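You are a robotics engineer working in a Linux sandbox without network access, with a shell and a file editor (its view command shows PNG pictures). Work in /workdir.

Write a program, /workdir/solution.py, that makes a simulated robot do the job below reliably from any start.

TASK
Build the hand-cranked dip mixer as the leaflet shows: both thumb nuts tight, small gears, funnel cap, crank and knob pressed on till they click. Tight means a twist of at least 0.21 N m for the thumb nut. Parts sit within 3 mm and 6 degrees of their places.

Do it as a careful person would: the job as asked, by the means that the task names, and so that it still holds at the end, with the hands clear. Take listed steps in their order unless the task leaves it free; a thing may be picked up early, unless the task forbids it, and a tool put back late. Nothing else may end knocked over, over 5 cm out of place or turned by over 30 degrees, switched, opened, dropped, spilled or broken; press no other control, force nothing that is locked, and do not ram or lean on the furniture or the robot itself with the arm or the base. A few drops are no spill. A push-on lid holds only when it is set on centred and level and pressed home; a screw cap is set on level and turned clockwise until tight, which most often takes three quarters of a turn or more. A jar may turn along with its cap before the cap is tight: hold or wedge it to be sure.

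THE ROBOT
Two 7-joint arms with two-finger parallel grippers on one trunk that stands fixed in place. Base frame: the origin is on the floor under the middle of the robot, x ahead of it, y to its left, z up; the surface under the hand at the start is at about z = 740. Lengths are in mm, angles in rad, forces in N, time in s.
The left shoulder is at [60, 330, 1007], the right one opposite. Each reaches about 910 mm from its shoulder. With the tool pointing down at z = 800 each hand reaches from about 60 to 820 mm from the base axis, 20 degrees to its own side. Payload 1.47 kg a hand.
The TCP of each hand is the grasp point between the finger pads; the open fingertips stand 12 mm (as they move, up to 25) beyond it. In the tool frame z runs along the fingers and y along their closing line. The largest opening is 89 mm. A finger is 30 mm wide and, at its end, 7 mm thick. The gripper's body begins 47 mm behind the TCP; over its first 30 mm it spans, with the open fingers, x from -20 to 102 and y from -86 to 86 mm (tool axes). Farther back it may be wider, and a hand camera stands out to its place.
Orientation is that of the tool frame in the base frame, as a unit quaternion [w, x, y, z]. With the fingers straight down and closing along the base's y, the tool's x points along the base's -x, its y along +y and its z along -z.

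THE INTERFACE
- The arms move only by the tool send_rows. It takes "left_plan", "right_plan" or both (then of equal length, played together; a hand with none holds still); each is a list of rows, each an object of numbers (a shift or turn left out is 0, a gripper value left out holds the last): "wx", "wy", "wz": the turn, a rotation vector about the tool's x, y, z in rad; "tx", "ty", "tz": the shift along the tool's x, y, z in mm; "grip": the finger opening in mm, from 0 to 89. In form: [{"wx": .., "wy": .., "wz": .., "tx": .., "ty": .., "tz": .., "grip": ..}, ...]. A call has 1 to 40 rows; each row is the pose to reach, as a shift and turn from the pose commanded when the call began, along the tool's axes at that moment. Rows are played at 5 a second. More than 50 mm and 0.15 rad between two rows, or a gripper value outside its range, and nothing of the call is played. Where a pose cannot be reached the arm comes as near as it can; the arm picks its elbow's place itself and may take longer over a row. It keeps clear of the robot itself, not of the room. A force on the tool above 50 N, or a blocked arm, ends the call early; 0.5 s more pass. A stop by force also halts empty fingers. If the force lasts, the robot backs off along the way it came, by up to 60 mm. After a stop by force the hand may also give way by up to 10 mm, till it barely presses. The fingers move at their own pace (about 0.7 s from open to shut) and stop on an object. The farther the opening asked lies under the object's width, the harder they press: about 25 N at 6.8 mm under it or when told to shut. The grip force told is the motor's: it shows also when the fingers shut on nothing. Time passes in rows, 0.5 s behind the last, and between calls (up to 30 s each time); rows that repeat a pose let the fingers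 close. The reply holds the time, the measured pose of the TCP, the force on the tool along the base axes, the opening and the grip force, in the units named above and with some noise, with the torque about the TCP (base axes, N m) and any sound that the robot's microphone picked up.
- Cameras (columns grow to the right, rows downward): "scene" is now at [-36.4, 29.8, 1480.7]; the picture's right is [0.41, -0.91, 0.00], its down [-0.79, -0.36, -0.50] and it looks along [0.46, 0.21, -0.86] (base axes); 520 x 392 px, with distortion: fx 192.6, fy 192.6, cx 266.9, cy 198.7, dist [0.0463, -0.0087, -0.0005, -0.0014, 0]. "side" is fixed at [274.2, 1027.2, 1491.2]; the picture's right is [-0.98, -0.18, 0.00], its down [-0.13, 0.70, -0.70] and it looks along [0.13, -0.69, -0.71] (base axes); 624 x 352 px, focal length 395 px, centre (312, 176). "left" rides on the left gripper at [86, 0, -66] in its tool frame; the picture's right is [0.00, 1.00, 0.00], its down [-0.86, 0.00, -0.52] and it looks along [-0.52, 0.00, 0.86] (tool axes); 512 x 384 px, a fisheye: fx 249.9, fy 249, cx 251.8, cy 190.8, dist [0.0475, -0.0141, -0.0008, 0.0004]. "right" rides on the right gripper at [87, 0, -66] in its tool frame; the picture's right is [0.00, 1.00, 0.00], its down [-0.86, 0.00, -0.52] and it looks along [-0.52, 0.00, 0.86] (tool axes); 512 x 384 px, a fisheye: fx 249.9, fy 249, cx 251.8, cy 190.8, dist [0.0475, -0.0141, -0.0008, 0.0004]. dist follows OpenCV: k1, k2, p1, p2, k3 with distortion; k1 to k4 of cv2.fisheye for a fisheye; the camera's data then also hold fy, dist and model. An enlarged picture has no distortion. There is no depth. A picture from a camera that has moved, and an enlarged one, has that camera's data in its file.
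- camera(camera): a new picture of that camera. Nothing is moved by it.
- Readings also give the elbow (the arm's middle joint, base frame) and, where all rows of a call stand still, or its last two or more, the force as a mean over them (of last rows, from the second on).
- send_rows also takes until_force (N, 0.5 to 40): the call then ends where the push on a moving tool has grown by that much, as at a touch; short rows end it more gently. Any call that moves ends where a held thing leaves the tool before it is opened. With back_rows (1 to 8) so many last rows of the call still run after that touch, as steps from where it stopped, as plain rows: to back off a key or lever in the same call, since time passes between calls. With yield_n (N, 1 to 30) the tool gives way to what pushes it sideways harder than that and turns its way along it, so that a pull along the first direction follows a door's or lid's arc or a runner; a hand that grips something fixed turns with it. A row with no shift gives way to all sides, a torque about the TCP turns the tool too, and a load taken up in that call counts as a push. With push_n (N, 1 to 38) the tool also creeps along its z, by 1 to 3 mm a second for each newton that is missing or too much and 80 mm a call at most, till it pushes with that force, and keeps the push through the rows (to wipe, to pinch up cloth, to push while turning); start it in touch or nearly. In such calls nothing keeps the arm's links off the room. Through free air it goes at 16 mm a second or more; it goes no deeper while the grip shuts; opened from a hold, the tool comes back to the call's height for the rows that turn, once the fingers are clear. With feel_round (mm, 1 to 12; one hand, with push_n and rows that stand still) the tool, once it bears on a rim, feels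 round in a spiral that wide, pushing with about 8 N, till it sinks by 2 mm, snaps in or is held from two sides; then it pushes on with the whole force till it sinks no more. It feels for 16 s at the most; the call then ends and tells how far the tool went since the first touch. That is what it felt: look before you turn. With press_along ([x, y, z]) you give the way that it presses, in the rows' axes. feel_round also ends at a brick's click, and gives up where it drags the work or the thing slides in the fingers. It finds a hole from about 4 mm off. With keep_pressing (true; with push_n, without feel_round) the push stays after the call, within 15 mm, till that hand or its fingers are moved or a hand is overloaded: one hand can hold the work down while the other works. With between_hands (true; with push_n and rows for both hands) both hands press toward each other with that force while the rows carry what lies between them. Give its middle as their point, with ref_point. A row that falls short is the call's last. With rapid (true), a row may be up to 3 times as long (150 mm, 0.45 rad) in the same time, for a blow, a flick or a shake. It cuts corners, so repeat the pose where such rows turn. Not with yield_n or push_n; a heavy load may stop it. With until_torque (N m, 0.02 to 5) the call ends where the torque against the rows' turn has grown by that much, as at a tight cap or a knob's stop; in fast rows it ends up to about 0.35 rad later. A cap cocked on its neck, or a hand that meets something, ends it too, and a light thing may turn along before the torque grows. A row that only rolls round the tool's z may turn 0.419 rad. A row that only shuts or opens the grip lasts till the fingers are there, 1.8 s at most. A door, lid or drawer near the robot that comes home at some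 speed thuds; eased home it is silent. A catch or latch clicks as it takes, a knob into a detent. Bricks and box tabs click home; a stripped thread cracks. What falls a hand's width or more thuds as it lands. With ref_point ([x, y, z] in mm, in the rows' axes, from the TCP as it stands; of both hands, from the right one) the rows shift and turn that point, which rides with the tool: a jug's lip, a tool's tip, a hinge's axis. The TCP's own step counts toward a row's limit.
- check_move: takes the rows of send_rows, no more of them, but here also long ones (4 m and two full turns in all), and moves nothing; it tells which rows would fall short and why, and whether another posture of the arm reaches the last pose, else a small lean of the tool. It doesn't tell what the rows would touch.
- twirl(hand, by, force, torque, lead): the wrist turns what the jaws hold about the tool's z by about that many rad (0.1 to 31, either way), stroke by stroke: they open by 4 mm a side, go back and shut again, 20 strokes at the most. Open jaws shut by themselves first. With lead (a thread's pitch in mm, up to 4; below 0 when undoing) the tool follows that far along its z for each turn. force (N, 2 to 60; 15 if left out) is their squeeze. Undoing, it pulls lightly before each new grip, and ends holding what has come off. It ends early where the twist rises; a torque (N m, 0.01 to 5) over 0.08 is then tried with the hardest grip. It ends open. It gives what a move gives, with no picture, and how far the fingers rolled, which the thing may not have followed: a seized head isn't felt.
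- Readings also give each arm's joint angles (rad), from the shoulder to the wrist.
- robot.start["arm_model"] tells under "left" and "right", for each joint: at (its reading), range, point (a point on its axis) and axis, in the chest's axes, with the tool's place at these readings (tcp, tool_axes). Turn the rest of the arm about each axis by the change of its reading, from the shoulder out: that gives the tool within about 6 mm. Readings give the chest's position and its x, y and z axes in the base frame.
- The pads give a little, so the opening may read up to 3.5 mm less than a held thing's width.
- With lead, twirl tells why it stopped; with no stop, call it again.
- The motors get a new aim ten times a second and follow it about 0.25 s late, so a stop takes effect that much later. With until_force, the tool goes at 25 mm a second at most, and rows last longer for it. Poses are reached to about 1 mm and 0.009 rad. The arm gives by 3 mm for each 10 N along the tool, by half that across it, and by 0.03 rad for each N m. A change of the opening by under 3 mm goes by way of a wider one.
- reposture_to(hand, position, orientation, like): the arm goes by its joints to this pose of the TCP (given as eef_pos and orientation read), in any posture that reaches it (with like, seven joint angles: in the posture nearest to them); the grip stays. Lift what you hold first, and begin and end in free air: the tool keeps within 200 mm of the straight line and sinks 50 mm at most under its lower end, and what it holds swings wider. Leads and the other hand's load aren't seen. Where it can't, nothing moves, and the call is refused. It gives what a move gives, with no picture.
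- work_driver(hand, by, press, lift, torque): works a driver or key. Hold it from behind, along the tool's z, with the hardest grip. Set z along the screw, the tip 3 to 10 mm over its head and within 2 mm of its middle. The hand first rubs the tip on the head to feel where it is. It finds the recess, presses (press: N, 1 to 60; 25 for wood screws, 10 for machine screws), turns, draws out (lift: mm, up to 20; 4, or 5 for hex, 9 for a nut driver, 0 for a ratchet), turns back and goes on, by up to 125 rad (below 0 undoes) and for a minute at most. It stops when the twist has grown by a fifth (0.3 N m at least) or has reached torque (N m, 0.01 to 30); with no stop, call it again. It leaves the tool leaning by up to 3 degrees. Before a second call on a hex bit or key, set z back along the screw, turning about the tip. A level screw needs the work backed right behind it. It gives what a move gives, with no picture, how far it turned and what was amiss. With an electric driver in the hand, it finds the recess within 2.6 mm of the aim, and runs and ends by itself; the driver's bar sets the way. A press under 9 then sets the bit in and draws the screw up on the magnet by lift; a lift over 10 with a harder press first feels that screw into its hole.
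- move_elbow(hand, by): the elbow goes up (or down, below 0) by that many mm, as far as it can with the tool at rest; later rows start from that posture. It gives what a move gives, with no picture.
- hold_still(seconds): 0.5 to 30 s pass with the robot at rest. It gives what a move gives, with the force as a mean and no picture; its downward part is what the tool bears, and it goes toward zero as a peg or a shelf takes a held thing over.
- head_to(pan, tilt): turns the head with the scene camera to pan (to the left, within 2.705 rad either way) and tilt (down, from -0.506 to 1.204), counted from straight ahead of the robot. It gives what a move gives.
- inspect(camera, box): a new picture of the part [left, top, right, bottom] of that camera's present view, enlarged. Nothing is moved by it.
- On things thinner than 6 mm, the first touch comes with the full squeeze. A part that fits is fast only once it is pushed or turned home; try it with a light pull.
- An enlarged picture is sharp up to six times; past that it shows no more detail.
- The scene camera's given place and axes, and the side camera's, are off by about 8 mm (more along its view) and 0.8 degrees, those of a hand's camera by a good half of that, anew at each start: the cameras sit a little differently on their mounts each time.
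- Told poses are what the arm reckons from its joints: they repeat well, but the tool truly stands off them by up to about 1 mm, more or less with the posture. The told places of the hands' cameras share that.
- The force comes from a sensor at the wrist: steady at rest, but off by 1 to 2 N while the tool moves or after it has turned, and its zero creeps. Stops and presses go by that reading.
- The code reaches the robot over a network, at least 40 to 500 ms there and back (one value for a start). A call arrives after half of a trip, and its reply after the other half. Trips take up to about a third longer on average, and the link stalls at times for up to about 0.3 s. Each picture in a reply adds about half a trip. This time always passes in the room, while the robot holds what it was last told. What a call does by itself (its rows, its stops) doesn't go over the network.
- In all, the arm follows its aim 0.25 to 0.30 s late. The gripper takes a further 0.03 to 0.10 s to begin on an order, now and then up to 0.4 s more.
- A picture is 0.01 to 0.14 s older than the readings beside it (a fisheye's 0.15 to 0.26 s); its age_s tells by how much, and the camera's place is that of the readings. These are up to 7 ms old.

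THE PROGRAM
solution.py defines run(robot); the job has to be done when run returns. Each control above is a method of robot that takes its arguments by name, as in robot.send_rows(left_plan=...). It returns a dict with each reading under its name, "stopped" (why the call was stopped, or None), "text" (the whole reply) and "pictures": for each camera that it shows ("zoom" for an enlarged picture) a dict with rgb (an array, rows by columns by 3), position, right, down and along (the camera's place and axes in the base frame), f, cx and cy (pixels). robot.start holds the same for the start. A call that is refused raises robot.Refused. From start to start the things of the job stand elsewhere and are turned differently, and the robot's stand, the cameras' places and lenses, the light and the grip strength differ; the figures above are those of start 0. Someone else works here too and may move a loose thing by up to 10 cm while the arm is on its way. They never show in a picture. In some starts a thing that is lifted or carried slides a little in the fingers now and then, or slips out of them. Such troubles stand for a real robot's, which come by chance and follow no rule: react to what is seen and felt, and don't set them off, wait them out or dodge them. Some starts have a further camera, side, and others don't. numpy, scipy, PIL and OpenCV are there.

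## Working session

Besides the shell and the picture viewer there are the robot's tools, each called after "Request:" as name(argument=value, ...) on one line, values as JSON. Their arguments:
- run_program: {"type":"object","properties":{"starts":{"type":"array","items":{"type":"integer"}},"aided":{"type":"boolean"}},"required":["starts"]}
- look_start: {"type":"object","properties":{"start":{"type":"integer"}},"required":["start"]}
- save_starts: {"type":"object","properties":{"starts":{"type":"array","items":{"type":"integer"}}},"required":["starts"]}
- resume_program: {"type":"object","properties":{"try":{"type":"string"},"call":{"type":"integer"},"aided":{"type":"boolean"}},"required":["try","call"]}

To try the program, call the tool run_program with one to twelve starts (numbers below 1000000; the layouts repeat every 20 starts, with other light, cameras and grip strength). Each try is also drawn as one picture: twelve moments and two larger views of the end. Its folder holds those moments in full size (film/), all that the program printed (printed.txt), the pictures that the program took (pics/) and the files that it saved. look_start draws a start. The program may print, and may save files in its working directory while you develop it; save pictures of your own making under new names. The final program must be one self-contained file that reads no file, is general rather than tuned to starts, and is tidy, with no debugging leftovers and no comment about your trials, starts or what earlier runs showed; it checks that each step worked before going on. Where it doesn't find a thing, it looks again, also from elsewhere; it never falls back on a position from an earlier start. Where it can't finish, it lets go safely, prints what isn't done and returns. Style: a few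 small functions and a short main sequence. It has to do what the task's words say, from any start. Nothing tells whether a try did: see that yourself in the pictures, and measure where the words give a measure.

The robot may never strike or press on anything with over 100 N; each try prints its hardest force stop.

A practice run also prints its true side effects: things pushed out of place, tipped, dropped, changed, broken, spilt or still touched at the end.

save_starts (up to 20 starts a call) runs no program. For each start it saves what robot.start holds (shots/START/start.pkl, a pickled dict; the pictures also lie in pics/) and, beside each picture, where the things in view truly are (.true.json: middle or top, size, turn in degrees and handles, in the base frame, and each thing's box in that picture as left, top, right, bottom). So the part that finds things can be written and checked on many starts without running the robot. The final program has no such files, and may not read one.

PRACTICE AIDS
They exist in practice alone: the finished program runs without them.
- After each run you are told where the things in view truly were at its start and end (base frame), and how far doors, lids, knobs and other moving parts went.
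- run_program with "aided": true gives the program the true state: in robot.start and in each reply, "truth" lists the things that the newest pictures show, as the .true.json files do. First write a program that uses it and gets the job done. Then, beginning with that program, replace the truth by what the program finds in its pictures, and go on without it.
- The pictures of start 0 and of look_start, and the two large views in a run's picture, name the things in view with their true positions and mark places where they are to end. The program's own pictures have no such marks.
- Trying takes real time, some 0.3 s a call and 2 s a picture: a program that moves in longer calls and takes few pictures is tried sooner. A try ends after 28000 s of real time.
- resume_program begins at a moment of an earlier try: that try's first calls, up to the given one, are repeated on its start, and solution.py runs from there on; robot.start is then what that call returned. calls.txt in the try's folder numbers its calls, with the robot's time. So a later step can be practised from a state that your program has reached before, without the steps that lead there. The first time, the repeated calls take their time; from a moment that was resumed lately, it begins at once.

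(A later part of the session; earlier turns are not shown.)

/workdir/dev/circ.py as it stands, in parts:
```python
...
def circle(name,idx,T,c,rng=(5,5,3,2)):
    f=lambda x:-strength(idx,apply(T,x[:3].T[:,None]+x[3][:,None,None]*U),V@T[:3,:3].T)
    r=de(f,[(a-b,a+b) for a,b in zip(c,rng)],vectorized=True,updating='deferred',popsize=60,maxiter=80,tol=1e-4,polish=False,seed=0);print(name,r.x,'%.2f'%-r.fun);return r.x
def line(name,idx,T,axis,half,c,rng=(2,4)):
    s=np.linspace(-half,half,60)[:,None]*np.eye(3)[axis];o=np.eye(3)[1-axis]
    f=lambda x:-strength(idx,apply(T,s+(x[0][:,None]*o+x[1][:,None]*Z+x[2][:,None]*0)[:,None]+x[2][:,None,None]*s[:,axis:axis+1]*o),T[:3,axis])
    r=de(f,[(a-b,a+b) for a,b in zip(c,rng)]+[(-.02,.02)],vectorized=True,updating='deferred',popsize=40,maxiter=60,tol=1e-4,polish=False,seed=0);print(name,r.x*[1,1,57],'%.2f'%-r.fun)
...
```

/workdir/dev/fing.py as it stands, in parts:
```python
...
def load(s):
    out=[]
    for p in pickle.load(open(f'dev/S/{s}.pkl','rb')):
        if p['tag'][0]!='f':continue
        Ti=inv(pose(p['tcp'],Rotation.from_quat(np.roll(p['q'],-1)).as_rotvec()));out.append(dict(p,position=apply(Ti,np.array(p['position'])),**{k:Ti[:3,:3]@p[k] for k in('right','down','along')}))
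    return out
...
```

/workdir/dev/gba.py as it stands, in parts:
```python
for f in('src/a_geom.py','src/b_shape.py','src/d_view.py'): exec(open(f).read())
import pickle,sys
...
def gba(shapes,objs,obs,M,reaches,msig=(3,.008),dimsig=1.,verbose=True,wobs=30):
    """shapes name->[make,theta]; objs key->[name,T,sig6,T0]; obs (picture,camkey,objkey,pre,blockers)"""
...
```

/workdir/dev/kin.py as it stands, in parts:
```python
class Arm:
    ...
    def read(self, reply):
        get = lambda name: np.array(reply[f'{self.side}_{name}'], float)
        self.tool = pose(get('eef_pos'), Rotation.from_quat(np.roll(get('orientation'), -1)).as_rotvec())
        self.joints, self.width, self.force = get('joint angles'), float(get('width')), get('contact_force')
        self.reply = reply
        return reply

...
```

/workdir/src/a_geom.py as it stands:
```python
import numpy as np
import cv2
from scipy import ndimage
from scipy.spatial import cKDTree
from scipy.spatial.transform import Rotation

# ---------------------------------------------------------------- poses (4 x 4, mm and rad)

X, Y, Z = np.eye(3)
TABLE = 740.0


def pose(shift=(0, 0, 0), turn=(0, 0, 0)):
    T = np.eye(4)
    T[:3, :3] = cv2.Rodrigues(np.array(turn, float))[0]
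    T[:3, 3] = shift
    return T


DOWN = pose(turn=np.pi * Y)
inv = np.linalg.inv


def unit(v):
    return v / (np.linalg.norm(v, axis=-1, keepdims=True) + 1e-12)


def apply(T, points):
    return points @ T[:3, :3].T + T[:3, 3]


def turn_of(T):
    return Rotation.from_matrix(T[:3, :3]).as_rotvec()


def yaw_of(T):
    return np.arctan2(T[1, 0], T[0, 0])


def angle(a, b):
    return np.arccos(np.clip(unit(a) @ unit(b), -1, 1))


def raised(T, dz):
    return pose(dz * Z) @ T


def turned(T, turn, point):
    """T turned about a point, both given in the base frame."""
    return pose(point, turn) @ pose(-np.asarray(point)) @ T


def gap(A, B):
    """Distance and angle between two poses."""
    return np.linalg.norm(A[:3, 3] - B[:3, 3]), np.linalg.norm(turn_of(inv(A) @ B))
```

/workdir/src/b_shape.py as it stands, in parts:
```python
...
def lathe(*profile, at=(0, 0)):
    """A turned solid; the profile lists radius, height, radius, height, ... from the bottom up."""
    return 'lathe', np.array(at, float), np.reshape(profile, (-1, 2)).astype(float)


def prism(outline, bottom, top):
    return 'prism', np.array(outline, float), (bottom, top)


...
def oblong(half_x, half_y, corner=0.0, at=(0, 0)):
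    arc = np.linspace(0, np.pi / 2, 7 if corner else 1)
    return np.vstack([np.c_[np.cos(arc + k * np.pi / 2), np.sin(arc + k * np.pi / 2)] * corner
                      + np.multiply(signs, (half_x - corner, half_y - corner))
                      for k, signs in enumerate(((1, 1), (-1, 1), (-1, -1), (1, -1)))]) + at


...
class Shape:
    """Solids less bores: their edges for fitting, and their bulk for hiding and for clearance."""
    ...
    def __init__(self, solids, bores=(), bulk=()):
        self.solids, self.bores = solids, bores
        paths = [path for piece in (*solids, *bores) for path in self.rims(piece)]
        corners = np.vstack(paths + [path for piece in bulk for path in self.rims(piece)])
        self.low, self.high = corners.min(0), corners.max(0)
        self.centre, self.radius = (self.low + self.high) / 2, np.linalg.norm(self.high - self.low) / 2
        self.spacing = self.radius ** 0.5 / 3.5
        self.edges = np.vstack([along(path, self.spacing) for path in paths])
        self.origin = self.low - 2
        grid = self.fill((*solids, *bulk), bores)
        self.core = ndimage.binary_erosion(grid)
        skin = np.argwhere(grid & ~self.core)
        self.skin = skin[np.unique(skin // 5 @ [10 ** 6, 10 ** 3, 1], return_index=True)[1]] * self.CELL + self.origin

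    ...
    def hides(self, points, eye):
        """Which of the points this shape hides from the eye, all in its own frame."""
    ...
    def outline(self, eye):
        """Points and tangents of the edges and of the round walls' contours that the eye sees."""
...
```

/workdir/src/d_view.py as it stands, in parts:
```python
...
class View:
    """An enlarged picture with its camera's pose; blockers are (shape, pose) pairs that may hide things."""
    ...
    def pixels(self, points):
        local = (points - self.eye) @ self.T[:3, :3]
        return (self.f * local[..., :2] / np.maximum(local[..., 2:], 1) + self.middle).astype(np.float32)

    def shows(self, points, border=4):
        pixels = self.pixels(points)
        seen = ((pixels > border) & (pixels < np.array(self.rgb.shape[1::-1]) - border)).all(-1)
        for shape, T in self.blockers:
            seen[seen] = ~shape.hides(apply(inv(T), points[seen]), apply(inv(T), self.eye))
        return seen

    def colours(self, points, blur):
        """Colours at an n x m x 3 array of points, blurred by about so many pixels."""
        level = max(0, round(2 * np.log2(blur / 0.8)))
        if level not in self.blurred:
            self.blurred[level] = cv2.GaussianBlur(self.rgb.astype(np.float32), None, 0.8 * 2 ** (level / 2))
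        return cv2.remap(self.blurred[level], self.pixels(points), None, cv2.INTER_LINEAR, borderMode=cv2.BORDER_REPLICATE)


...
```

View /workdir/dev/o.png

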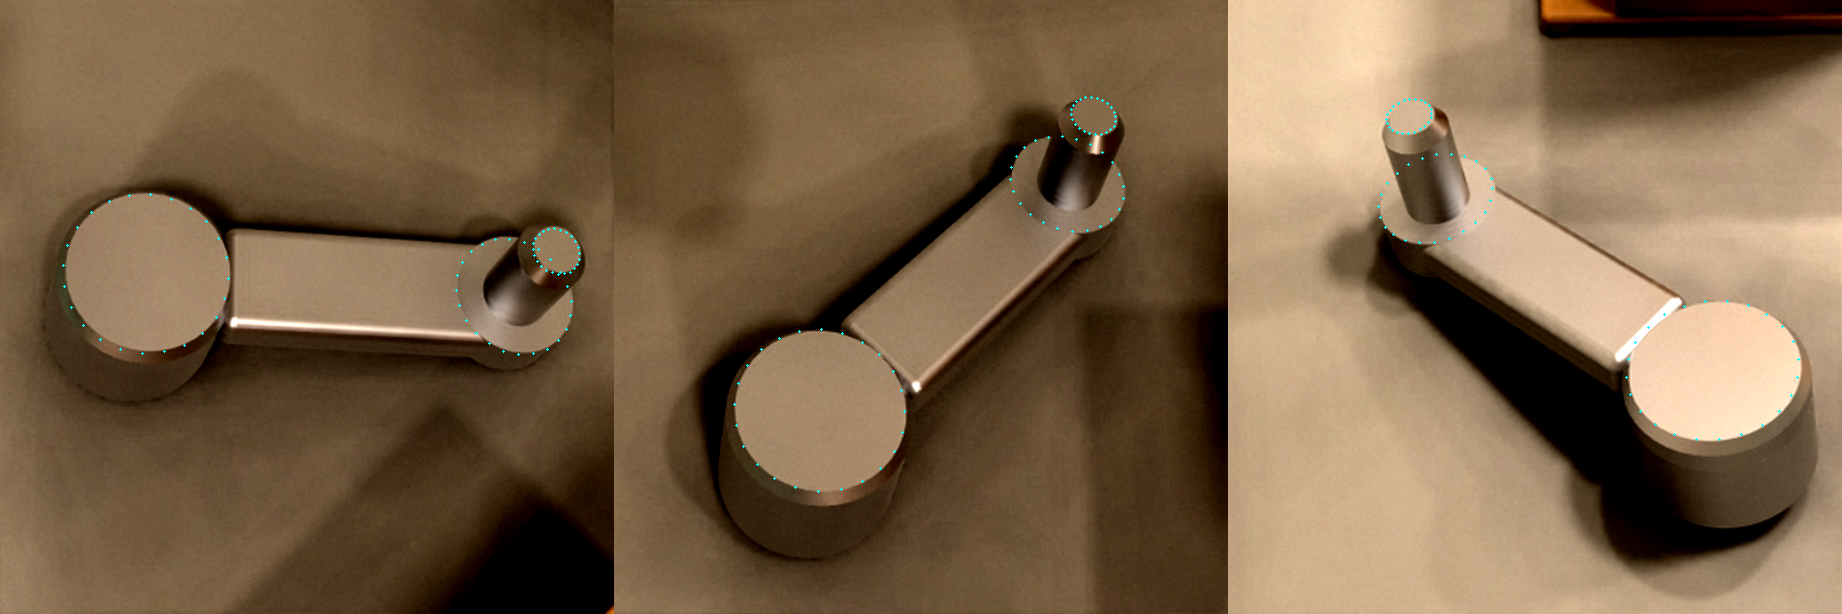

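```bash
cd /workdir
cat > dev/col.py <<'EOF'
exec(open('dev/gba.py').read())
import json,glob,collections
FM=pickle.load(open('dev/fing.pkl','rb'))[0];cal=pickle.load(open('dev/cal_ba.pkl','rb'));FM[3,'left']=pose(cal[3,'left'][:3],cal[3,'left'][3:]);pickle.dump(FM,open('dev/mounts.pkl','wb'))
S={'bowl ring':(44,14),'dip bowl':(49.5,71),'drive gear':(19,9),'feed funnel':(18.5,61),'gear cover':(45,4),'gear deck':(50,7),'mixer base':(50,14),'mixer whisk':(11,74.5),'small gear':(5,19),'spacer sleeve':(7.5,24),'thrust washer':(11,5),'thumb nut':(9,17)}
out=collections.defaultdict(list);TR={}
for s in range(20):
    tr={}
    for f in glob.glob(f'shots/{s}/pics/*.true.json'):
        d=json.load(open(f));d=d if isinstance(d,list) else d.get('things',d)
        for t in d: tr[t['name'],tuple(t['centre'])]=t
    TR[s]=list(tr.values())
    P=[p for p in pickle.load(open(f'dev/S/{s}.pkl','rb')) if p['tag']=='survey']
    for h in('left','right'):
        V=[View(p,FM[s,h]) for p in P if p['hand']==h];px=np.vstack([v.rgb[::4,::4].reshape(-1,3) for v in V]).astype(float)
        g=np.median(px,0);lv=[np.median(v.rgb) for v in V]
        if s<10 and h=='left': print(s,g,min(lv),max(lv))
        for t in TR[s]:
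            if t.get('tilt',0)>10: continue
            r,z=S[t['name']];a=np.linspace(0,6.28,24,endpoint=False);p=np.c_[r*np.cos(a),r*np.sin(a),0*a]+[*t['centre'][:2],t['foot_top_z'][0]+z]
            for v in V:
                if v.shows(p).all() and v.pixels(p)[:,1].max()<470:
                    c=np.median(v.colours(p[None],.8)[0],0)/g;out[t['name']].append([c.mean(),*(np.array([c[0]-c[1],c[1]-c[2]])/c.mean())])
pickle.dump(TR,open('dev/truth.pkl','wb'))
for k,v in out.items(): print('%-14s'%k,len(v),*np.percentile(v,[2,10,50,90,98],axis=0).T)
EOF
python3 dev/col.py
```

```text
0 [132. 126. 110.] 99.0 145.0
1 [94. 93. 80.] 28.0 113.0
2 [144. 158. 146.] 45.0 189.0
3 [136. 126. 105.] 34.0 149.0
4 [126. 126. 115.] 91.0 145.0
5 [135. 129. 108.] 40.0 145.0
6 [105. 106.  93.] 26.0 130.0
7 [116. 121. 107.] 52.0 138.0
8 [123. 119.  99.] 55.0 139.0
9 [119. 116.  99.] 73.0 141.0
mixer base     52 [0.77 0.85 1.07 1.33 1.37] [-0.37 -0.35 -0.27 -0.21 -0.14] [-0.03 -0.01  0.04  0.08  0.09]
bowl ring      50 [0.65 0.71 0.83 0.94 1.03] [-0.13  0.33  0.98  1.13  1.21] [-0.02 -0.    0.02  0.07  0.11]
dip bowl       35 [1.38 1.53 1.67 1.89 1.97] [-0.01  0.01  0.04  0.07  0.08] [-0.09 -0.08 -0.06 -0.05 -0.04]
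gear deck      47 [0.83 0.91 1.07 1.3  1.42] [-0.33 -0.31 -0.28 -0.19 -0.14] [-0.01  0.04  0.09  0.11  0.12]
thrust washer  84 [0.32 0.39 0.49 0.71 0.74] [-0.06 -0.05 -0.03  0.04  0.06] [-0.21 -0.19 -0.14 -0.1  -0.07]
spacer sleeve  141 [0.31 0.39 0.51 0.76 0.92] [-0.06 -0.05 -0.03  0.05  0.08] [-0.21 -0.18 -0.13 -0.08 -0.05]
gear cover     53 [0.76 0.81 0.88 0.98 1.09] [-0.08 -0.07 -0.04 -0.01  0.02] [-0.1  -0.09 -0.07 -0.03 -0.01]
small gear     137 [1.22 1.47 1.77 2.01 2.18] [-0.13 -0.05 -0.02  0.06  0.09] [-0.16 -0.12 -0.06  0.    0.02]
thumb nut      145 [0.32 0.37 0.51 0.72 0.83] [-0.07 -0.06 -0.04  0.05  0.07] [-0.22 -0.2  -0.15 -0.11 -0.08]
mixer whisk    100 [0.88 0.98 1.15 1.98 2.2 ] [-0.09 -0.05 -0.03  0.05  0.07] [-0.23 -0.17 -0.13 -0.07 -0.03]
drive gear     57 [0.57 0.7  0.96 1.2  1.37] [0.38 0.44 0.55 0.68 0.72] [0.13 0.2  0.34 0.47 0.51]
feed funnel    46 [1.05 1.25 1.51 1.74 1.89] [-0.13 -0.04 -0.02  0.01  0.02] [-0.11 -0.09 -0.06 -0.03 -0.01]
```

```bash
cd /workdir && cat > src/d_view.py <<'EOF'


# ---------------------------------------------------------------- pictures, and fitting shapes to them

class View:
    """An enlarged picture of a hand's camera; blockers are (shape, pose) pairs that may hide things."""

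    def __init__(self, picture, mount, blockers=()):
        axes = np.transpose([picture[name] for name in ('right', 'down', 'along')])
        self.told = pose(picture['position'], Rotation.from_matrix(axes).as_rotvec())
        self.f, self.middle = picture['f'], np.array([picture['cx'], picture['cy']])
        self.rgb, self.mount, self.blockers, self.gradients = picture['rgb'], mount, list(blockers), {}

    @property
    def T(self):
        return self.told @ self.mount

    def pixels(self, points):
        local = apply(inv(self.T), points)
        return (self.f * local[..., :2] / np.maximum(local[..., 2:], 1) + self.middle).astype(np.float32)

    def shows(self, points):
        pixels = self.pixels(points)
        seen = ((pixels > 4) & (pixels < np.array(self.rgb.shape[1::-1]) - 4)).all(-1)
        for shape, T in self.blockers:
            seen[seen] = ~shape.hides(apply(inv(T), points[seen]), (inv(T) @ self.T)[:3, 3])
        return seen

    def slopes(self, pixels, across, blur):
        """How steeply the colour changes across the given directions, more than along them."""
        level = max(0, round(2 * np.log2(blur / 0.8)))
        if level not in self.gradients:
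            smooth = cv2.GaussianBlur(self.rgb.astype(np.float32), None, 0.8 * 2 ** (level / 2))
            pair = [cv2.Sobel(smooth, -1, 1 - k, k, scale=2 ** (level / 2) / 8) for k in (0, 1)]
            self.gradients = {level: (pair, 0.7 + 2 * np.median(np.linalg.norm(pair[0][::7, ::7], axis=2)))}
        pair, noise = self.gradients[level]
        gx, gy = (cv2.remap(g, pixels, None, cv2.INTER_LINEAR) for g in pair)
        u, v = across.T[:, :, None, None]
        return np.maximum(np.linalg.norm(gx * u + gy * v, axis=2) - np.linalg.norm(gx * v - gy * u, axis=2), 0) / noise


def edge_profiles(view, shape, T, reach):
    """The visible edge points, their normals, and how edge-like the picture is along these (0 to 1)."""
    eye = view.T[:3, 3]
    lines = shape.outline(apply(inv(T), eye))
    lines = lines[view.shows(apply(T, lines[:, :3]))]
    if len(lines) < 10:
        return None
    points = apply(T, lines[:, :3])
    normals = unit(np.cross(lines[:, 3:] @ T[:3, :3].T, points - eye))
    pixel = np.mean(np.linalg.norm(points - eye, axis=1)) / view.f
    step = max(reach / 16, 0.7 * pixel)
    pixels = view.pixels(points[:, None] + normals[:, None] * np.arange(-20, 21)[:, None] * step)
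    slopes = ndimage.white_tophat(view.slopes(pixels, unit(pixels[:, -1] - pixels[:, 0]), step / pixel), (1, 11))
    profiles = slopes / np.hypot(ndimage.maximum_filter1d(slopes, 7), 1.5)
    profiles[:, [0, -1]] = 0
    return points, normals / step, profiles


def best_change(profiles, effects, spread, so_far):
    """The change that puts most edge points on edges, by a random search that narrows down.

    effects tells how many profile steps each point moves for each number of the change."""
    starts = np.arange(len(profiles))[:, None] * 41
    changes = np.zeros((len(spread), 1))
    for size in 6 * 0.68 ** np.arange(11):
        root = np.linalg.cholesky(inv(effects.T @ effects / len(effects) / size ** 2 + np.diag(spread ** -2.0)))
        parents = changes[:, CHANCE.integers(changes.shape[1], size=200)]
        changes = np.c_[changes, parents + root @ CHANCE.normal(size=parents.shape) * CHANCE.uniform(0.1, 0.8, 200)]
        whole, part = np.divmod(np.clip(effects @ changes + 20, 0, 39.99).astype(np.float32), 1)
        whole = starts + whole.astype(int)
        match = np.mean(profiles.take(whole) * (1 - part) + profiles.take(whole + 1) * part, axis=0)
        order = np.argsort(0.015 * np.log1p(((so_far + changes.T) / spread) ** 2).sum(1) - match)
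        changes = changes[:, order[:12]]
    return changes[:, 0], match[order[0]]


def fit(shape, T, views, spread, reaches, frame=None):
    """The pose near T that suits the views best, and the share of the shape's edges found there.

    spread: how far it may shift along and turn about the axes of frame (six numbers). With six more
    for the camera's mount, the mount that the views share is corrected in place."""
    frame = pose(apply(T, shape.centre)) if frame is None else frame
    spread, total, match, start = np.array(spread, float), np.zeros(len(spread)), 0.0, T
    for reach in reaches:
        profiles, effects = [], []
        for view in views:
            if found := edge_profiles(view, shape, T, reach):
                points, normals, profile = found
                effect = [sign * np.c_[normals @ F[:3, :3], np.cross(points - F[:3, 3], normals) @ F[:3, :3]]
                          for sign, F in ((1, pose(frame[:3, :3] @ total[:3]) @ frame), (-1, view.T))]
                profiles.append(profile)
                effects.append(np.hstack(effect)[:, :len(spread)])
        if not profiles:
            return T, 0.0
        some = CHANCE.permutation(sum(map(len, profiles)))[:50 * len(spread) + 200]
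        change, match = best_change(np.vstack(profiles)[some], np.vstack(effects)[some], spread, total)
        total += change
        T = frame @ pose(total[:3], total[3:6]) @ inv(frame) @ start
        if len(spread) > 6:
            views[0].mount[:] = views[0].mount @ pose(change[6:9], change[9:])
    return T, match
EOF
sed -i 's/^TABLE = 740.0/TABLE = 740.0\nCHANCE = np.random.default_rng(0)/' src/a_geom.py
cat > src/c_parts.py <<'EOF'


def holes(thickness, *places):
    return [lathe(r, 0, r, thickness, at=(x, y)) for r, x, y in places]


POSTS, WHISKS, AXLE, SPOUT = ((-72, 0), (72, 0)), ((-17.5, -10), (17.5, -10)), (0, 30.7), (0, -36)

SHAPES = dict(
    base=Shape([prism(oblong(95, 62, 22), 4, 11), lathe(38.5, 15, 38.5, 20),
                *(lathe(9, 15, 9, 96, 3.9, 96, 3.9, 144.5, 2.9, 146, at=post) for post in POSTS)],
               bulk=[prism(oblong(92, 59, 20), 0, 15)]),
    ring=Shape([lathe(47.8, 0, 47.8, 14)], [lathe(40.6, 0, 40.6, 11.5, 42.2, 14)]),
    bowl=Shape([lathe(37.8, 0, 39.3, 14, 49.2, 50, 51, 70.5)], [lathe(35.4, 5, 46.5, 50, 48.5, 70.5)]),
    deck=Shape([prism(oblong(90, 58, at=(0, 4)), 0, 7), lathe(6, 7, 6, 42, 4, 44, at=AXLE)],
               holes(7, *((4.7, *post) for post in POSTS), *((13, *whisk) for whisk in WHISKS), (7.5, *SPOUT))),
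    whisk=Shape([lathe(2.5, 38, 2.5, 64, 11.5, 64, 11.5, 71.5, 15.8, 71.5, 15.8, 74.5, 5.9, 74.5, 5.9, 89, 4.4, 91)],
                bulk=[lathe(3, 0, 10, 7, 10, 27, 2.5, 38)]),
    small_gear=Shape([lathe(10.1, 9, 10.1, 17.7, 9.3, 19)], bulk=[lathe(15.5, 0, 15.5, 8, 10, 12)]),
    washer=Shape([lathe(14.8, 0, 14.8, 5.2)], [lathe(6.4, 0, 6.4, 4.2, 7.2, 5.2)]),
    drive_gear=Shape([lathe(26.5, 9, 11, 9, 11, 39.7, 9.4, 41.8, 7, 41.8, 7, 53.3, 5.2, 56)], bulk=[lathe(32, 0, 32, 7, 26, 8.5)]),
    sleeve=Shape([lathe(9.8, 0, 9.8, 24)], [lathe(5.4, 0, 4.5, 1.3, 4.5, 22.7, 5.4, 24)]),
    cover=Shape([prism(oblong(90, 56, at=(0, 4)), 0, 4), prism(oblong(5.7, 10, 2, at=(0, 1.3)), 4, 21)],
                holes(4, *((4.8, *post) for post in POSTS), (12, *AXLE), (7.3, *SPOUT))),
    nut=Shape([lathe(14.1, 4.5, 14.1, 17)], [lathe(4, 0, 4, 17)], bulk=[lathe(9, 0, 9, 5)]),
    funnel=Shape([lathe(6, 0, 6, 37, 10, 37, 10, 41, 20.7, 52, 20.7, 60.2, 19.7, 61.5)], [lathe(4, 41, 17.1, 52, 17.1, 61.5)]),
    cap=Shape([lathe(24.6, 0, 24.6, 10.5, 23.6, 12)]),
    crank=Shape([lathe(13, 0, 13, 18, 11.8, 19.3), lathe(9, 11.5, 9, 19.3, 5, 19.3, 5, 34.5, 3.4, 37, at=(55, 0)),
                 prism(oblong(19, 7.6, at=(31, 0)), 12, 18.6)]),
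    knob=Shape([lathe(11.2, 0, 11.2, 19, 12.3, 24.5, 11.3, 29.7, 8, 32.5)]))
EOF
cat > src/e_map.py <<'EOF'


# ---------------------------------------------------------------- the table seen from above

# Brightness, red less green and green less blue, relative to the table: middle and tolerance of each.
COLOURS = dict(red=((0.8, 1.05, 0.05), (0.5, 0.3, 0.15)), orange=((1.0, 0.6, 0.37), (0.5, 0.13, 0.2)),
               green=((1.05, -0.27, 0.07), (0.45, 0.11, 0.12)), black=((0.4, 0.0, -0.1), (0.25, 0.12, 0.2)),
               pale=((1.8, 0.0, -0.05), (0.5, 0.08, 0.1)), metal=((1.5, 0.0, -0.08), (0.7, 0.08, 0.1)),
               glass=((0.85, -0.05, -0.08), (0.2, 0.05, 0.05)))


def table_colour(views):
    pixels = np.vstack([view.rgb[::8, ::8].reshape(-1, 3) for view in views]).astype(float)
    return np.median(pixels[(np.ptp(pixels, axis=1) < 0.33 * pixels.max(1)) & (pixels.max(1) > 60)], axis=0)


class Map:
    """Edges and colours on which several views agree, in level layers of a grid over the table."""
    CELL, RISE = 2.0, 2.5

    def __init__(self, views, low, high):
        self.views, self.low, self.layers = views, np.array(low, float), {}
        self.size = (np.subtract(high, low) / self.CELL).astype(int)
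        self.flat = [self.flatten(view, table_colour([v for v in views if v.mount is view.mount])) for view in views]

    def flatten(self, view, grey):
        """The view as if taken straight down, a pixel to the millimetre on the table: edges and colours."""
        T = view.T
        corner = np.array([[u, v, 1] for u in (0, 512) for v in (0, 512)]) - [*view.middle, 0]
        rays = (corner / [view.f, view.f, 1]) @ T[:3, :3].T
        height = T[2, 3] - TABLE
        spots = np.clip(rays[:, :2] / np.maximum(-rays[:, 2:], 0.1), -1.2, 1.2) * height
        start, size = spots.min(0), np.ptp(spots, axis=0).astype(int)
        x, y = np.meshgrid(*map(np.arange, size), indexing='ij')
        pixels = view.pixels(np.dstack([x, y, 0 * x]) + [*(start + T[:2, 3]), TABLE])
        rgb = cv2.remap(view.rgb / grey, pixels, None, cv2.INTER_LINEAR, borderMode=cv2.BORDER_REPLICATE).astype(np.float32)
        valid = ((pixels > 2) & (pixels < 509)).all(2)
        smooth = cv2.GaussianBlur(np.sqrt(rgb + 0.1), None, 0.9)
        slope = cv2.Sobel(smooth, -1, 0, 1) + 1j * cv2.Sobel(smooth, -1, 1, 0)
        power = np.sum(np.abs(slope) ** 2, axis=2)
        edges = np.sum(slope ** 2, axis=2) / (0.5 * power + 0.5 * cv2.dilate(power, np.ones((3, 3))) + 0.008)
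        bright = rgb.mean(2) + 1e-3
        colour = np.dstack([bright, -np.diff(rgb, axis=2) / bright[..., None]])
        shrink = lambda image: cv2.blur((image * valid[..., None]).astype(np.float32), (2, 2))
        return T[:3, 3], start - 0.5, shrink(np.dstack([edges.real, edges.imag, valid])), shrink(np.dstack([colour, valid]))

    def blend(self, level, which):
        """The mean of the views' edges (which = 0) or colours (1) in one layer, and the number of views."""
        total = np.zeros((*self.size, 3 + which), np.float32)
        for eye, start, *images in self.flat:
            scale = (eye[2] - TABLE) / (eye[2] - TABLE - level * self.RISE)
            first = (self.low - eye[:2]) * scale - start
            warp = np.array([[self.CELL * scale, 0, first[1]], [0, self.CELL * scale, first[0]]])
            total += cv2.warpAffine(images[which], warp, self.size[::-1], flags=cv2.INTER_LINEAR | cv2.WARP_INVERSE_MAP)
        return total[..., :-1] / np.maximum(total[..., -1:], 1.5 - which), total[..., -1]

    def layer(self, level, channel):
        """One layer, flattened and padded: an edge direction (0 to 7) or the likeness to a named colour."""
        if (level, channel) not in self.layers:
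            values = self.blend(level, channel in COLOURS)[0]
            if channel in COLOURS:
                new = {name: np.clip(2 - np.abs((values - middle) / width).astype(np.float32).max(2), 0, 1)
                       for name, (middle, width) in COLOURS.items()}
            else:
                new = {k: values @ np.float32([np.cos(k * np.pi / 4), np.sin(k * np.pi / 4)]) for k in range(8)}
            for key, image in new.items():
                self.layers[level, key] = np.pad((60 * image).astype(np.int8).ravel(), 70 * self.size[1])
        return self.layers[level, channel]

    def mean_of(self, points, channels):
        """For every cell: the mean of the layers' values at these points, were the cell their origin."""
        total = np.zeros(self.size.prod(), np.int16)
        cells = np.rint((points - TABLE * Z) / [self.CELL, self.CELL, self.RISE]).astype(int)
        for (i, j, level), channel in zip(cells.tolist(), channels):
            first = (70 + i) * self.size[1] + j
            total += self.layer(level, channel)[first:first + len(total)]
        return total.reshape(self.size) / np.float32(60 * len(points))

    def candidates(self, shape, colour, tilts, yaws, heights, count):
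        """The poses in which the shape, resting at one of the heights, suits the map best."""
        best, poses = np.zeros(self.size, np.float32), []
        which = np.zeros(self.size, int)
        for tilt in tilts:
            R = pose(turn=tilt) @ pose(-shape.centre)
            lines, faces = top_view(shape, R)
            lift = TABLE - apply(R, shape.skin)[:, 2].min()
            for yaw, height in itertools.product(yaws if np.any(tilt) or not shape.round else [0], heights):
                T = pose((lift + height) * Z, yaw * Z) @ R
                tangents = lines[:, 3:] @ T[:3, :3].T
                directions = np.rint(np.arctan2(tangents[:, 1], tangents[:, 0]) * 8 / np.pi + 4).astype(int) % 8
                score = (self.mean_of(apply(T, lines[:, :3]), directions.tolist())
                         * (0.15 + self.mean_of(apply(T, faces), [colour] * len(faces))))
                which[score > best] = len(poses)
                best = np.maximum(best, score)
                poses.append(T)
        peaks = np.argwhere((best == ndimage.maximum_filter(best, 7)) & (best > 0.08))
        peaks = sorted(map(tuple, peaks), key=lambda cell: -best[cell])[:count]
        return [(pose([*(self.low + self.CELL * np.array(cell)), 0]) @ poses[which[cell]], best[cell]) for cell in peaks]


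def top_view(shape, R):
    """Some edge points and some face points of a shape, turned by R, that are seen from all round above."""
    eyes = apply(inv(R), np.array([[0, 0, 900], [300, 0, 900], [-300, 0, 900], [0, 300, 900], [0, -300, 900]]))
    lines = shape.outline(eyes[0])
    lines = lines[np.abs(lines[:, 3:] @ R[2, :3]) < 0.7]
    lines = lines[sum(shape.hides(lines[:, :3], eye) for eye in eyes) < 1]
    faces = shape.skin[sum(shape.hides(shape.skin, eye) for eye in eyes) < 1]
    pick = lambda rows, count: rows[np.linspace(0, len(rows) - 1, count).astype(int)]
    return pick(lines, 56), pick(faces, 18)
EOF
python3 - <<'EOF'
s=open('src/b_shape.py').read()
s=s.replace("""        self.solids, self.bores = solids, bores
""","""        self.solids = solids
        self.round = all(kind == 'lathe' and not plan.any() for kind, plan, _ in solids)
""")
open('src/b_shape.py','w').write(s)
s=open('src/a_geom.py').read()
s=s.replace("import numpy as np\nimport cv2\n","import itertools\n\nimport cv2\nimport numpy as np\n");open('src/a_geom.py','w').write(s)
EOF
cat > dev/lib.py <<'EOF'
import glob,pickle,sys,time
for f in sorted(glob.glob('/workdir/src/*.py')): exec(compile(open(f).read(),f,'exec'))
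np.set_printoptions(precision=2,suppress=True,linewidth=200)
cv2.setNumThreads(1)
NAMES={'bowl ring':'ring','dip bowl':'bowl','drive gear':'drive_gear','feed funnel':'funnel','gear cover':'cover','gear deck':'deck','mixer base':'base','mixer whisk':'whisk','small gear':'small_gear','spacer sleeve':'sleeve','thrust washer':'washer','thumb nut':'nut'}
def draw(v,shape,T,im=None,s=1,col=(0,255,255)):
    im=cv2.resize(v.rgb,None,fx=s,fy=s,interpolation=cv2.INTER_CUBIC) if im is None else im
    L=shape.outline(apply(inv(T),v.T[:3,3]));p=apply(T,L[:,:3]);p=p[v.shows(p)]
    for u in (v.pixels(p)+.5)*s-.5: cv2.circle(im,(u*16).astype(int).tolist(),12,col,-1,cv2.LINE_AA,4)
    return im
def survey(s):
    FM=pickle.load(open('/workdir/dev/mounts.pkl','rb'))
    return [View(p,FM[s,p['hand']]) for p in pickle.load(open(f'/workdir/dev/S/{s}.pkl','rb')) if p['tag']=='survey']
def grid(ims,n,sz=None,f='/workdir/dev/o.png'):
    ims=[cv2.resize(i,(sz,sz),interpolation=cv2.INTER_AREA) for i in ims] if sz else list(ims)
    while len(ims)%n: ims.append(ims[0]*0)
    cv2.imwrite(f,np.vstack([np.hstack(ims[i:i+n]) for i in range(0,len(ims),n)])[...,::-1])
EOF
cat > dev/t_map.py <<'EOF'
exec(open('dev/lib.py').read())
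ims=[]
for s in(0,6):
    t=time.time();m=Map(survey(s),(140,-450),(830,720));print(time.time()-t)
    E=[];t=time.time()
    for l in range(0,70):
        v,n=m.blend(l,0);E.append(np.hypot(v[...,0],v[...,1])*(n>2.5))
    E=np.array(E);print(time.time()-t)
    mx=E.max(0);ar=E.argmax(0)
    c=cv2.applyColorMap((ar*255/70).astype(np.uint8),cv2.COLORMAP_TURBO)[...,::-1]
    ims.append(cv2.resize((c*np.clip((mx-.45)*4,0,1)[...,None]).astype(np.uint8)[::-1,::-1],None,fx=1.6,fy=1.6,interpolation=0))
    ims.append(cv2.resize(np.dstack([np.clip(E[4]*255,0,255),np.clip(E[7]*255,0,255),m.blend(4,0)[1]*15]).astype(np.uint8)[::-1,::-1],None,fx=1.6,fy=1.6,interpolation=0))
grid(ims,2)
EOF
python3 dev/t_map.py
```

```text
1.5569710731506348
8.851139545440674
1.6567728519439697
8.620482683181763
```

View /workdir/dev/o.png

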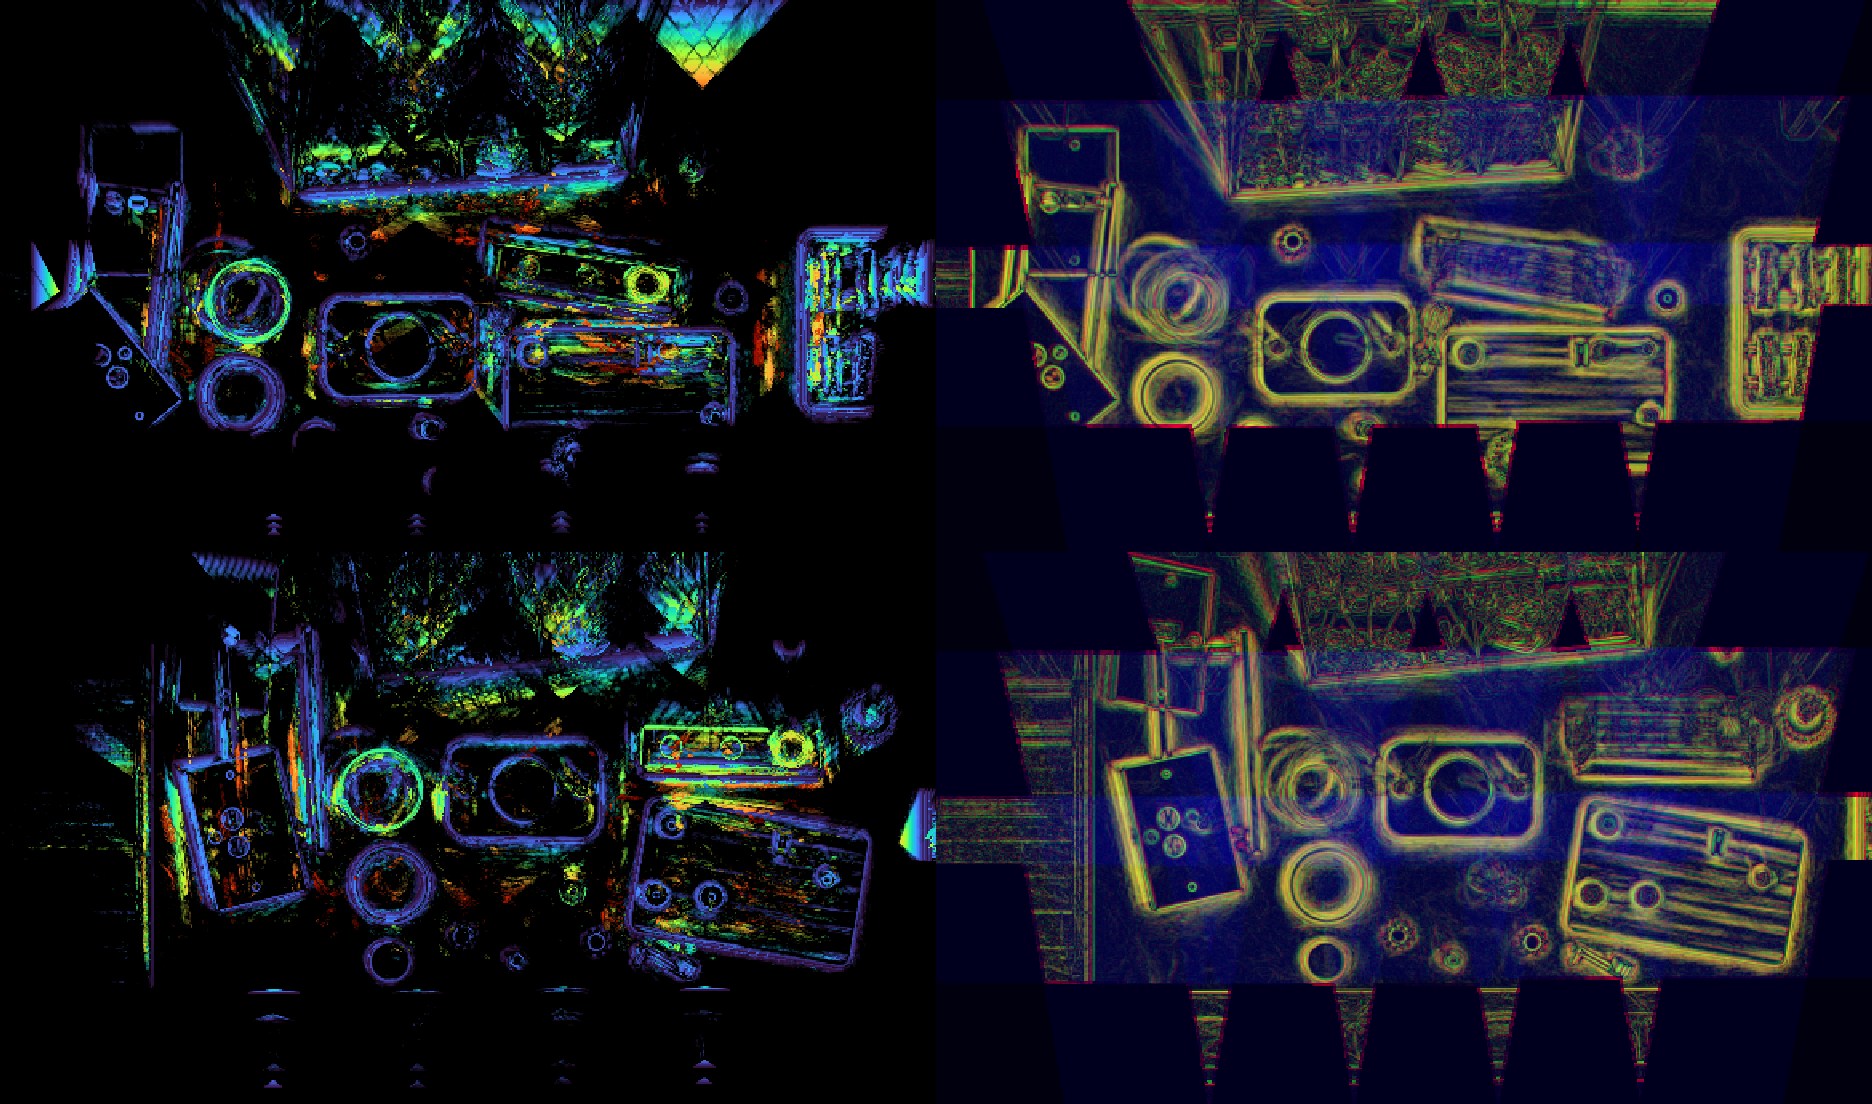

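```bash
cd /workdir && cat > dev/t_fix.py <<'EOF'
exec(open('dev/lib.py').read())
P=pickle.load(open('dev/close12.pkl','rb'));M=pickle.load(open('dev/d12.pkl','rb'))[0]
def ortho(v,T,x0,x1,y0,y1,s):
    x,y=np.meshgrid(np.arange(x0,x1,s),np.arange(y1,y0,-s));im=cv2.remap(v.rgb,v.pixels(apply(T,np.dstack([x,y,0*x]))),None,1)
    for k in range(int(x0//10*10+10),int(x1),10): cv2.line(im,(int((k-x0)/s),0),(int((k-x0)/s),12 if k%50 else 30),(0,255,255))
    for k in range(int(y0//10*10+10),int(y1),10): cv2.line(im,(0,int((y1-k)/s)),(12 if k%50 else 30,int((y1-k)/s)),(0,255,255))
    return im
T=pose([535,-55,818],-np.pi/2*Z)
a=np.hstack([ortho(View(P[i],M['right']),T,-150,150,-60,60,.5) for i in(59,60,61)])
b=np.hstack([cv2.resize(P[i]['rgb'][::-1,::-1],(600,600)) for i in(59,60,61)])[100:500]
V=survey(12);V+=[View(p,M[p['hand']]) for p in pickle.load(open('dev/S/12.pkl','rb')) if p['tag']=='roll']
c=[]
for tilt in(60,63,66):
    T=pose([640,150,740],-np.pi/2*Z)@pose(turn=np.radians(tilt)*X)
    o=np.array([ortho(v,T,-300,300,-30,300,1.) for v in V],float);c.append((o.sum(0)/np.maximum(1,(o.sum(3)>0).sum(0))[...,None]).astype(np.uint8))
cv2.imwrite('dev/o.png',np.vstack([a,b,np.hstack(c)])[...,::-1])
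EOF
python3 dev/t_fix.py; cat dev/leaf.py | head -20
```

```text
import pickle,numpy as np,cv2
P=pickle.load(open('runs/004_start0/P.pkl','rb'))
def mosaic(Z,f,W,H,cx,cy):
    out=np.zeros((H,W,3),np.float32);wt=np.zeros((H,W,1),np.float32)
    for z in Z:
        s=f/z['f']
        M=np.array([[s,0,cx-s*z['cx']],[0,s,cy-s*z['cy']]])
        m=np.zeros(z['rgb'].shape[:2],np.float32);m[6:-6,6:-6]=1
        m=cv2.distanceTransform(m.astype(np.uint8),cv2.DIST_L2,3)**3
        w=cv2.warpAffine(m,M,(W,H))[...,None]
        out+=cv2.warpAffine(z['rgb'].astype(np.float32),M,(W,H),flags=cv2.INTER_CUBIC)*w;wt+=w
    return (out/np.maximum(wt,1e-6)).clip(0,255).astype(np.uint8)
idx=[i for i,p in enumerate(P) if 'model' in p]
print(idx,[round(p['f']) for p in P])
a=mosaic(P[1:idx[1]],1400,2400,1800,1200,750)
b=mosaic(P[idx[1]+1:],1400,2400,1200,1200,400)
cv2.imwrite('dev/leafA.png',a[::-1,::-1,::-1]);cv2.imwrite('dev/leafB.png',b[::-1,::-1,::-1])
cv2.imwrite('dev/leafAs.png',cv2.resize(a[::-1,::-1,::-1],None,fx=.5,fy=.5,interpolation=cv2.INTER_AREA))
```

View /workdir/dev/o.png

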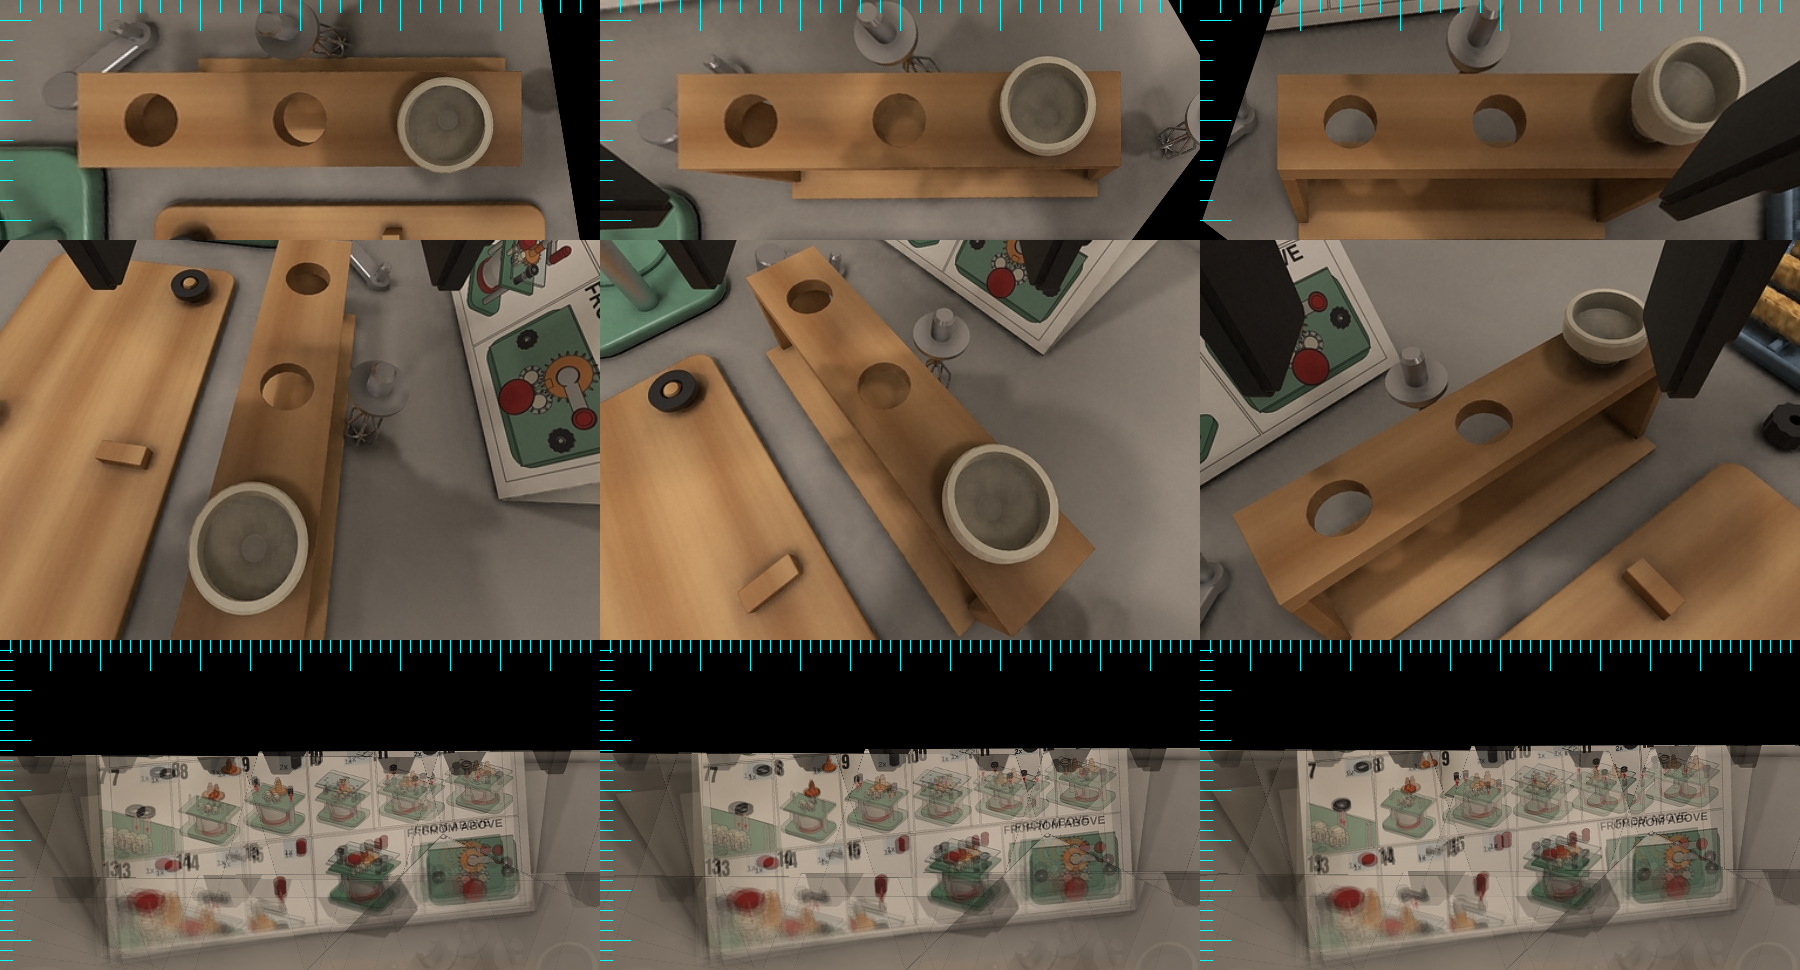

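```bash
cd /workdir && cat > dev/t_leaf.py <<'EOF'
exec(open('dev/lib.py').read())
from scipy.optimize import differential_evolution as de
out=[]
for s,y0 in((12,130),(4,230),(5,150)):
    V=[v for v in survey(s) if v.T[0,3]>380];G=[cv2.GaussianBlur(v.rgb.astype(np.float32),None,1.5) for v in V];G=[g-cv2.GaussianBlur(g,None,8) for g in G]
    mk=lambda q:pose([q[0],y0,740],(-np.pi/2+q[1])*Z)@pose(turn=q[2]*X)
    x,y=np.meshgrid(np.arange(-150,150,3.),np.arange(20,170,3.));g=np.dstack([x,y,0*x])
    def f(q):
        p=apply(mk(q),g);o=np.array([cv2.remap(a,v.pixels(p),None,1) for v,a in zip(V,G)]);return -((o.sum(0)**2).sum()-(o**2).sum())/(o**2).sum()
    r=de(f,[(540,720),(-.2,.2),(.95,1.3)],popsize=25,maxiter=30,seed=0,polish=False);print(r.x*[1,57.3,57.3],r.fun)
    x,y=np.meshgrid(np.arange(-300,300,1.),np.arange(220,-30,-1.));p=apply(mk(r.x),np.dstack([x,y,0*x]))
    o=np.array([cv2.remap(v.rgb,v.pixels(p),None,1) for v in V],float);out.append((o.sum(0)/np.maximum(1,(o.sum(3)>0).sum(0))[...,None]).astype(np.uint8))
grid(out,3)
EOF
python3 dev/t_leaf.py
```

```text
[640.92   6.45  59.23] -1.7871220111846924
[570.75  -3.04  60.03] -2.733527898788452
[653.24  -1.54  58.49] -1.6861652135849
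```

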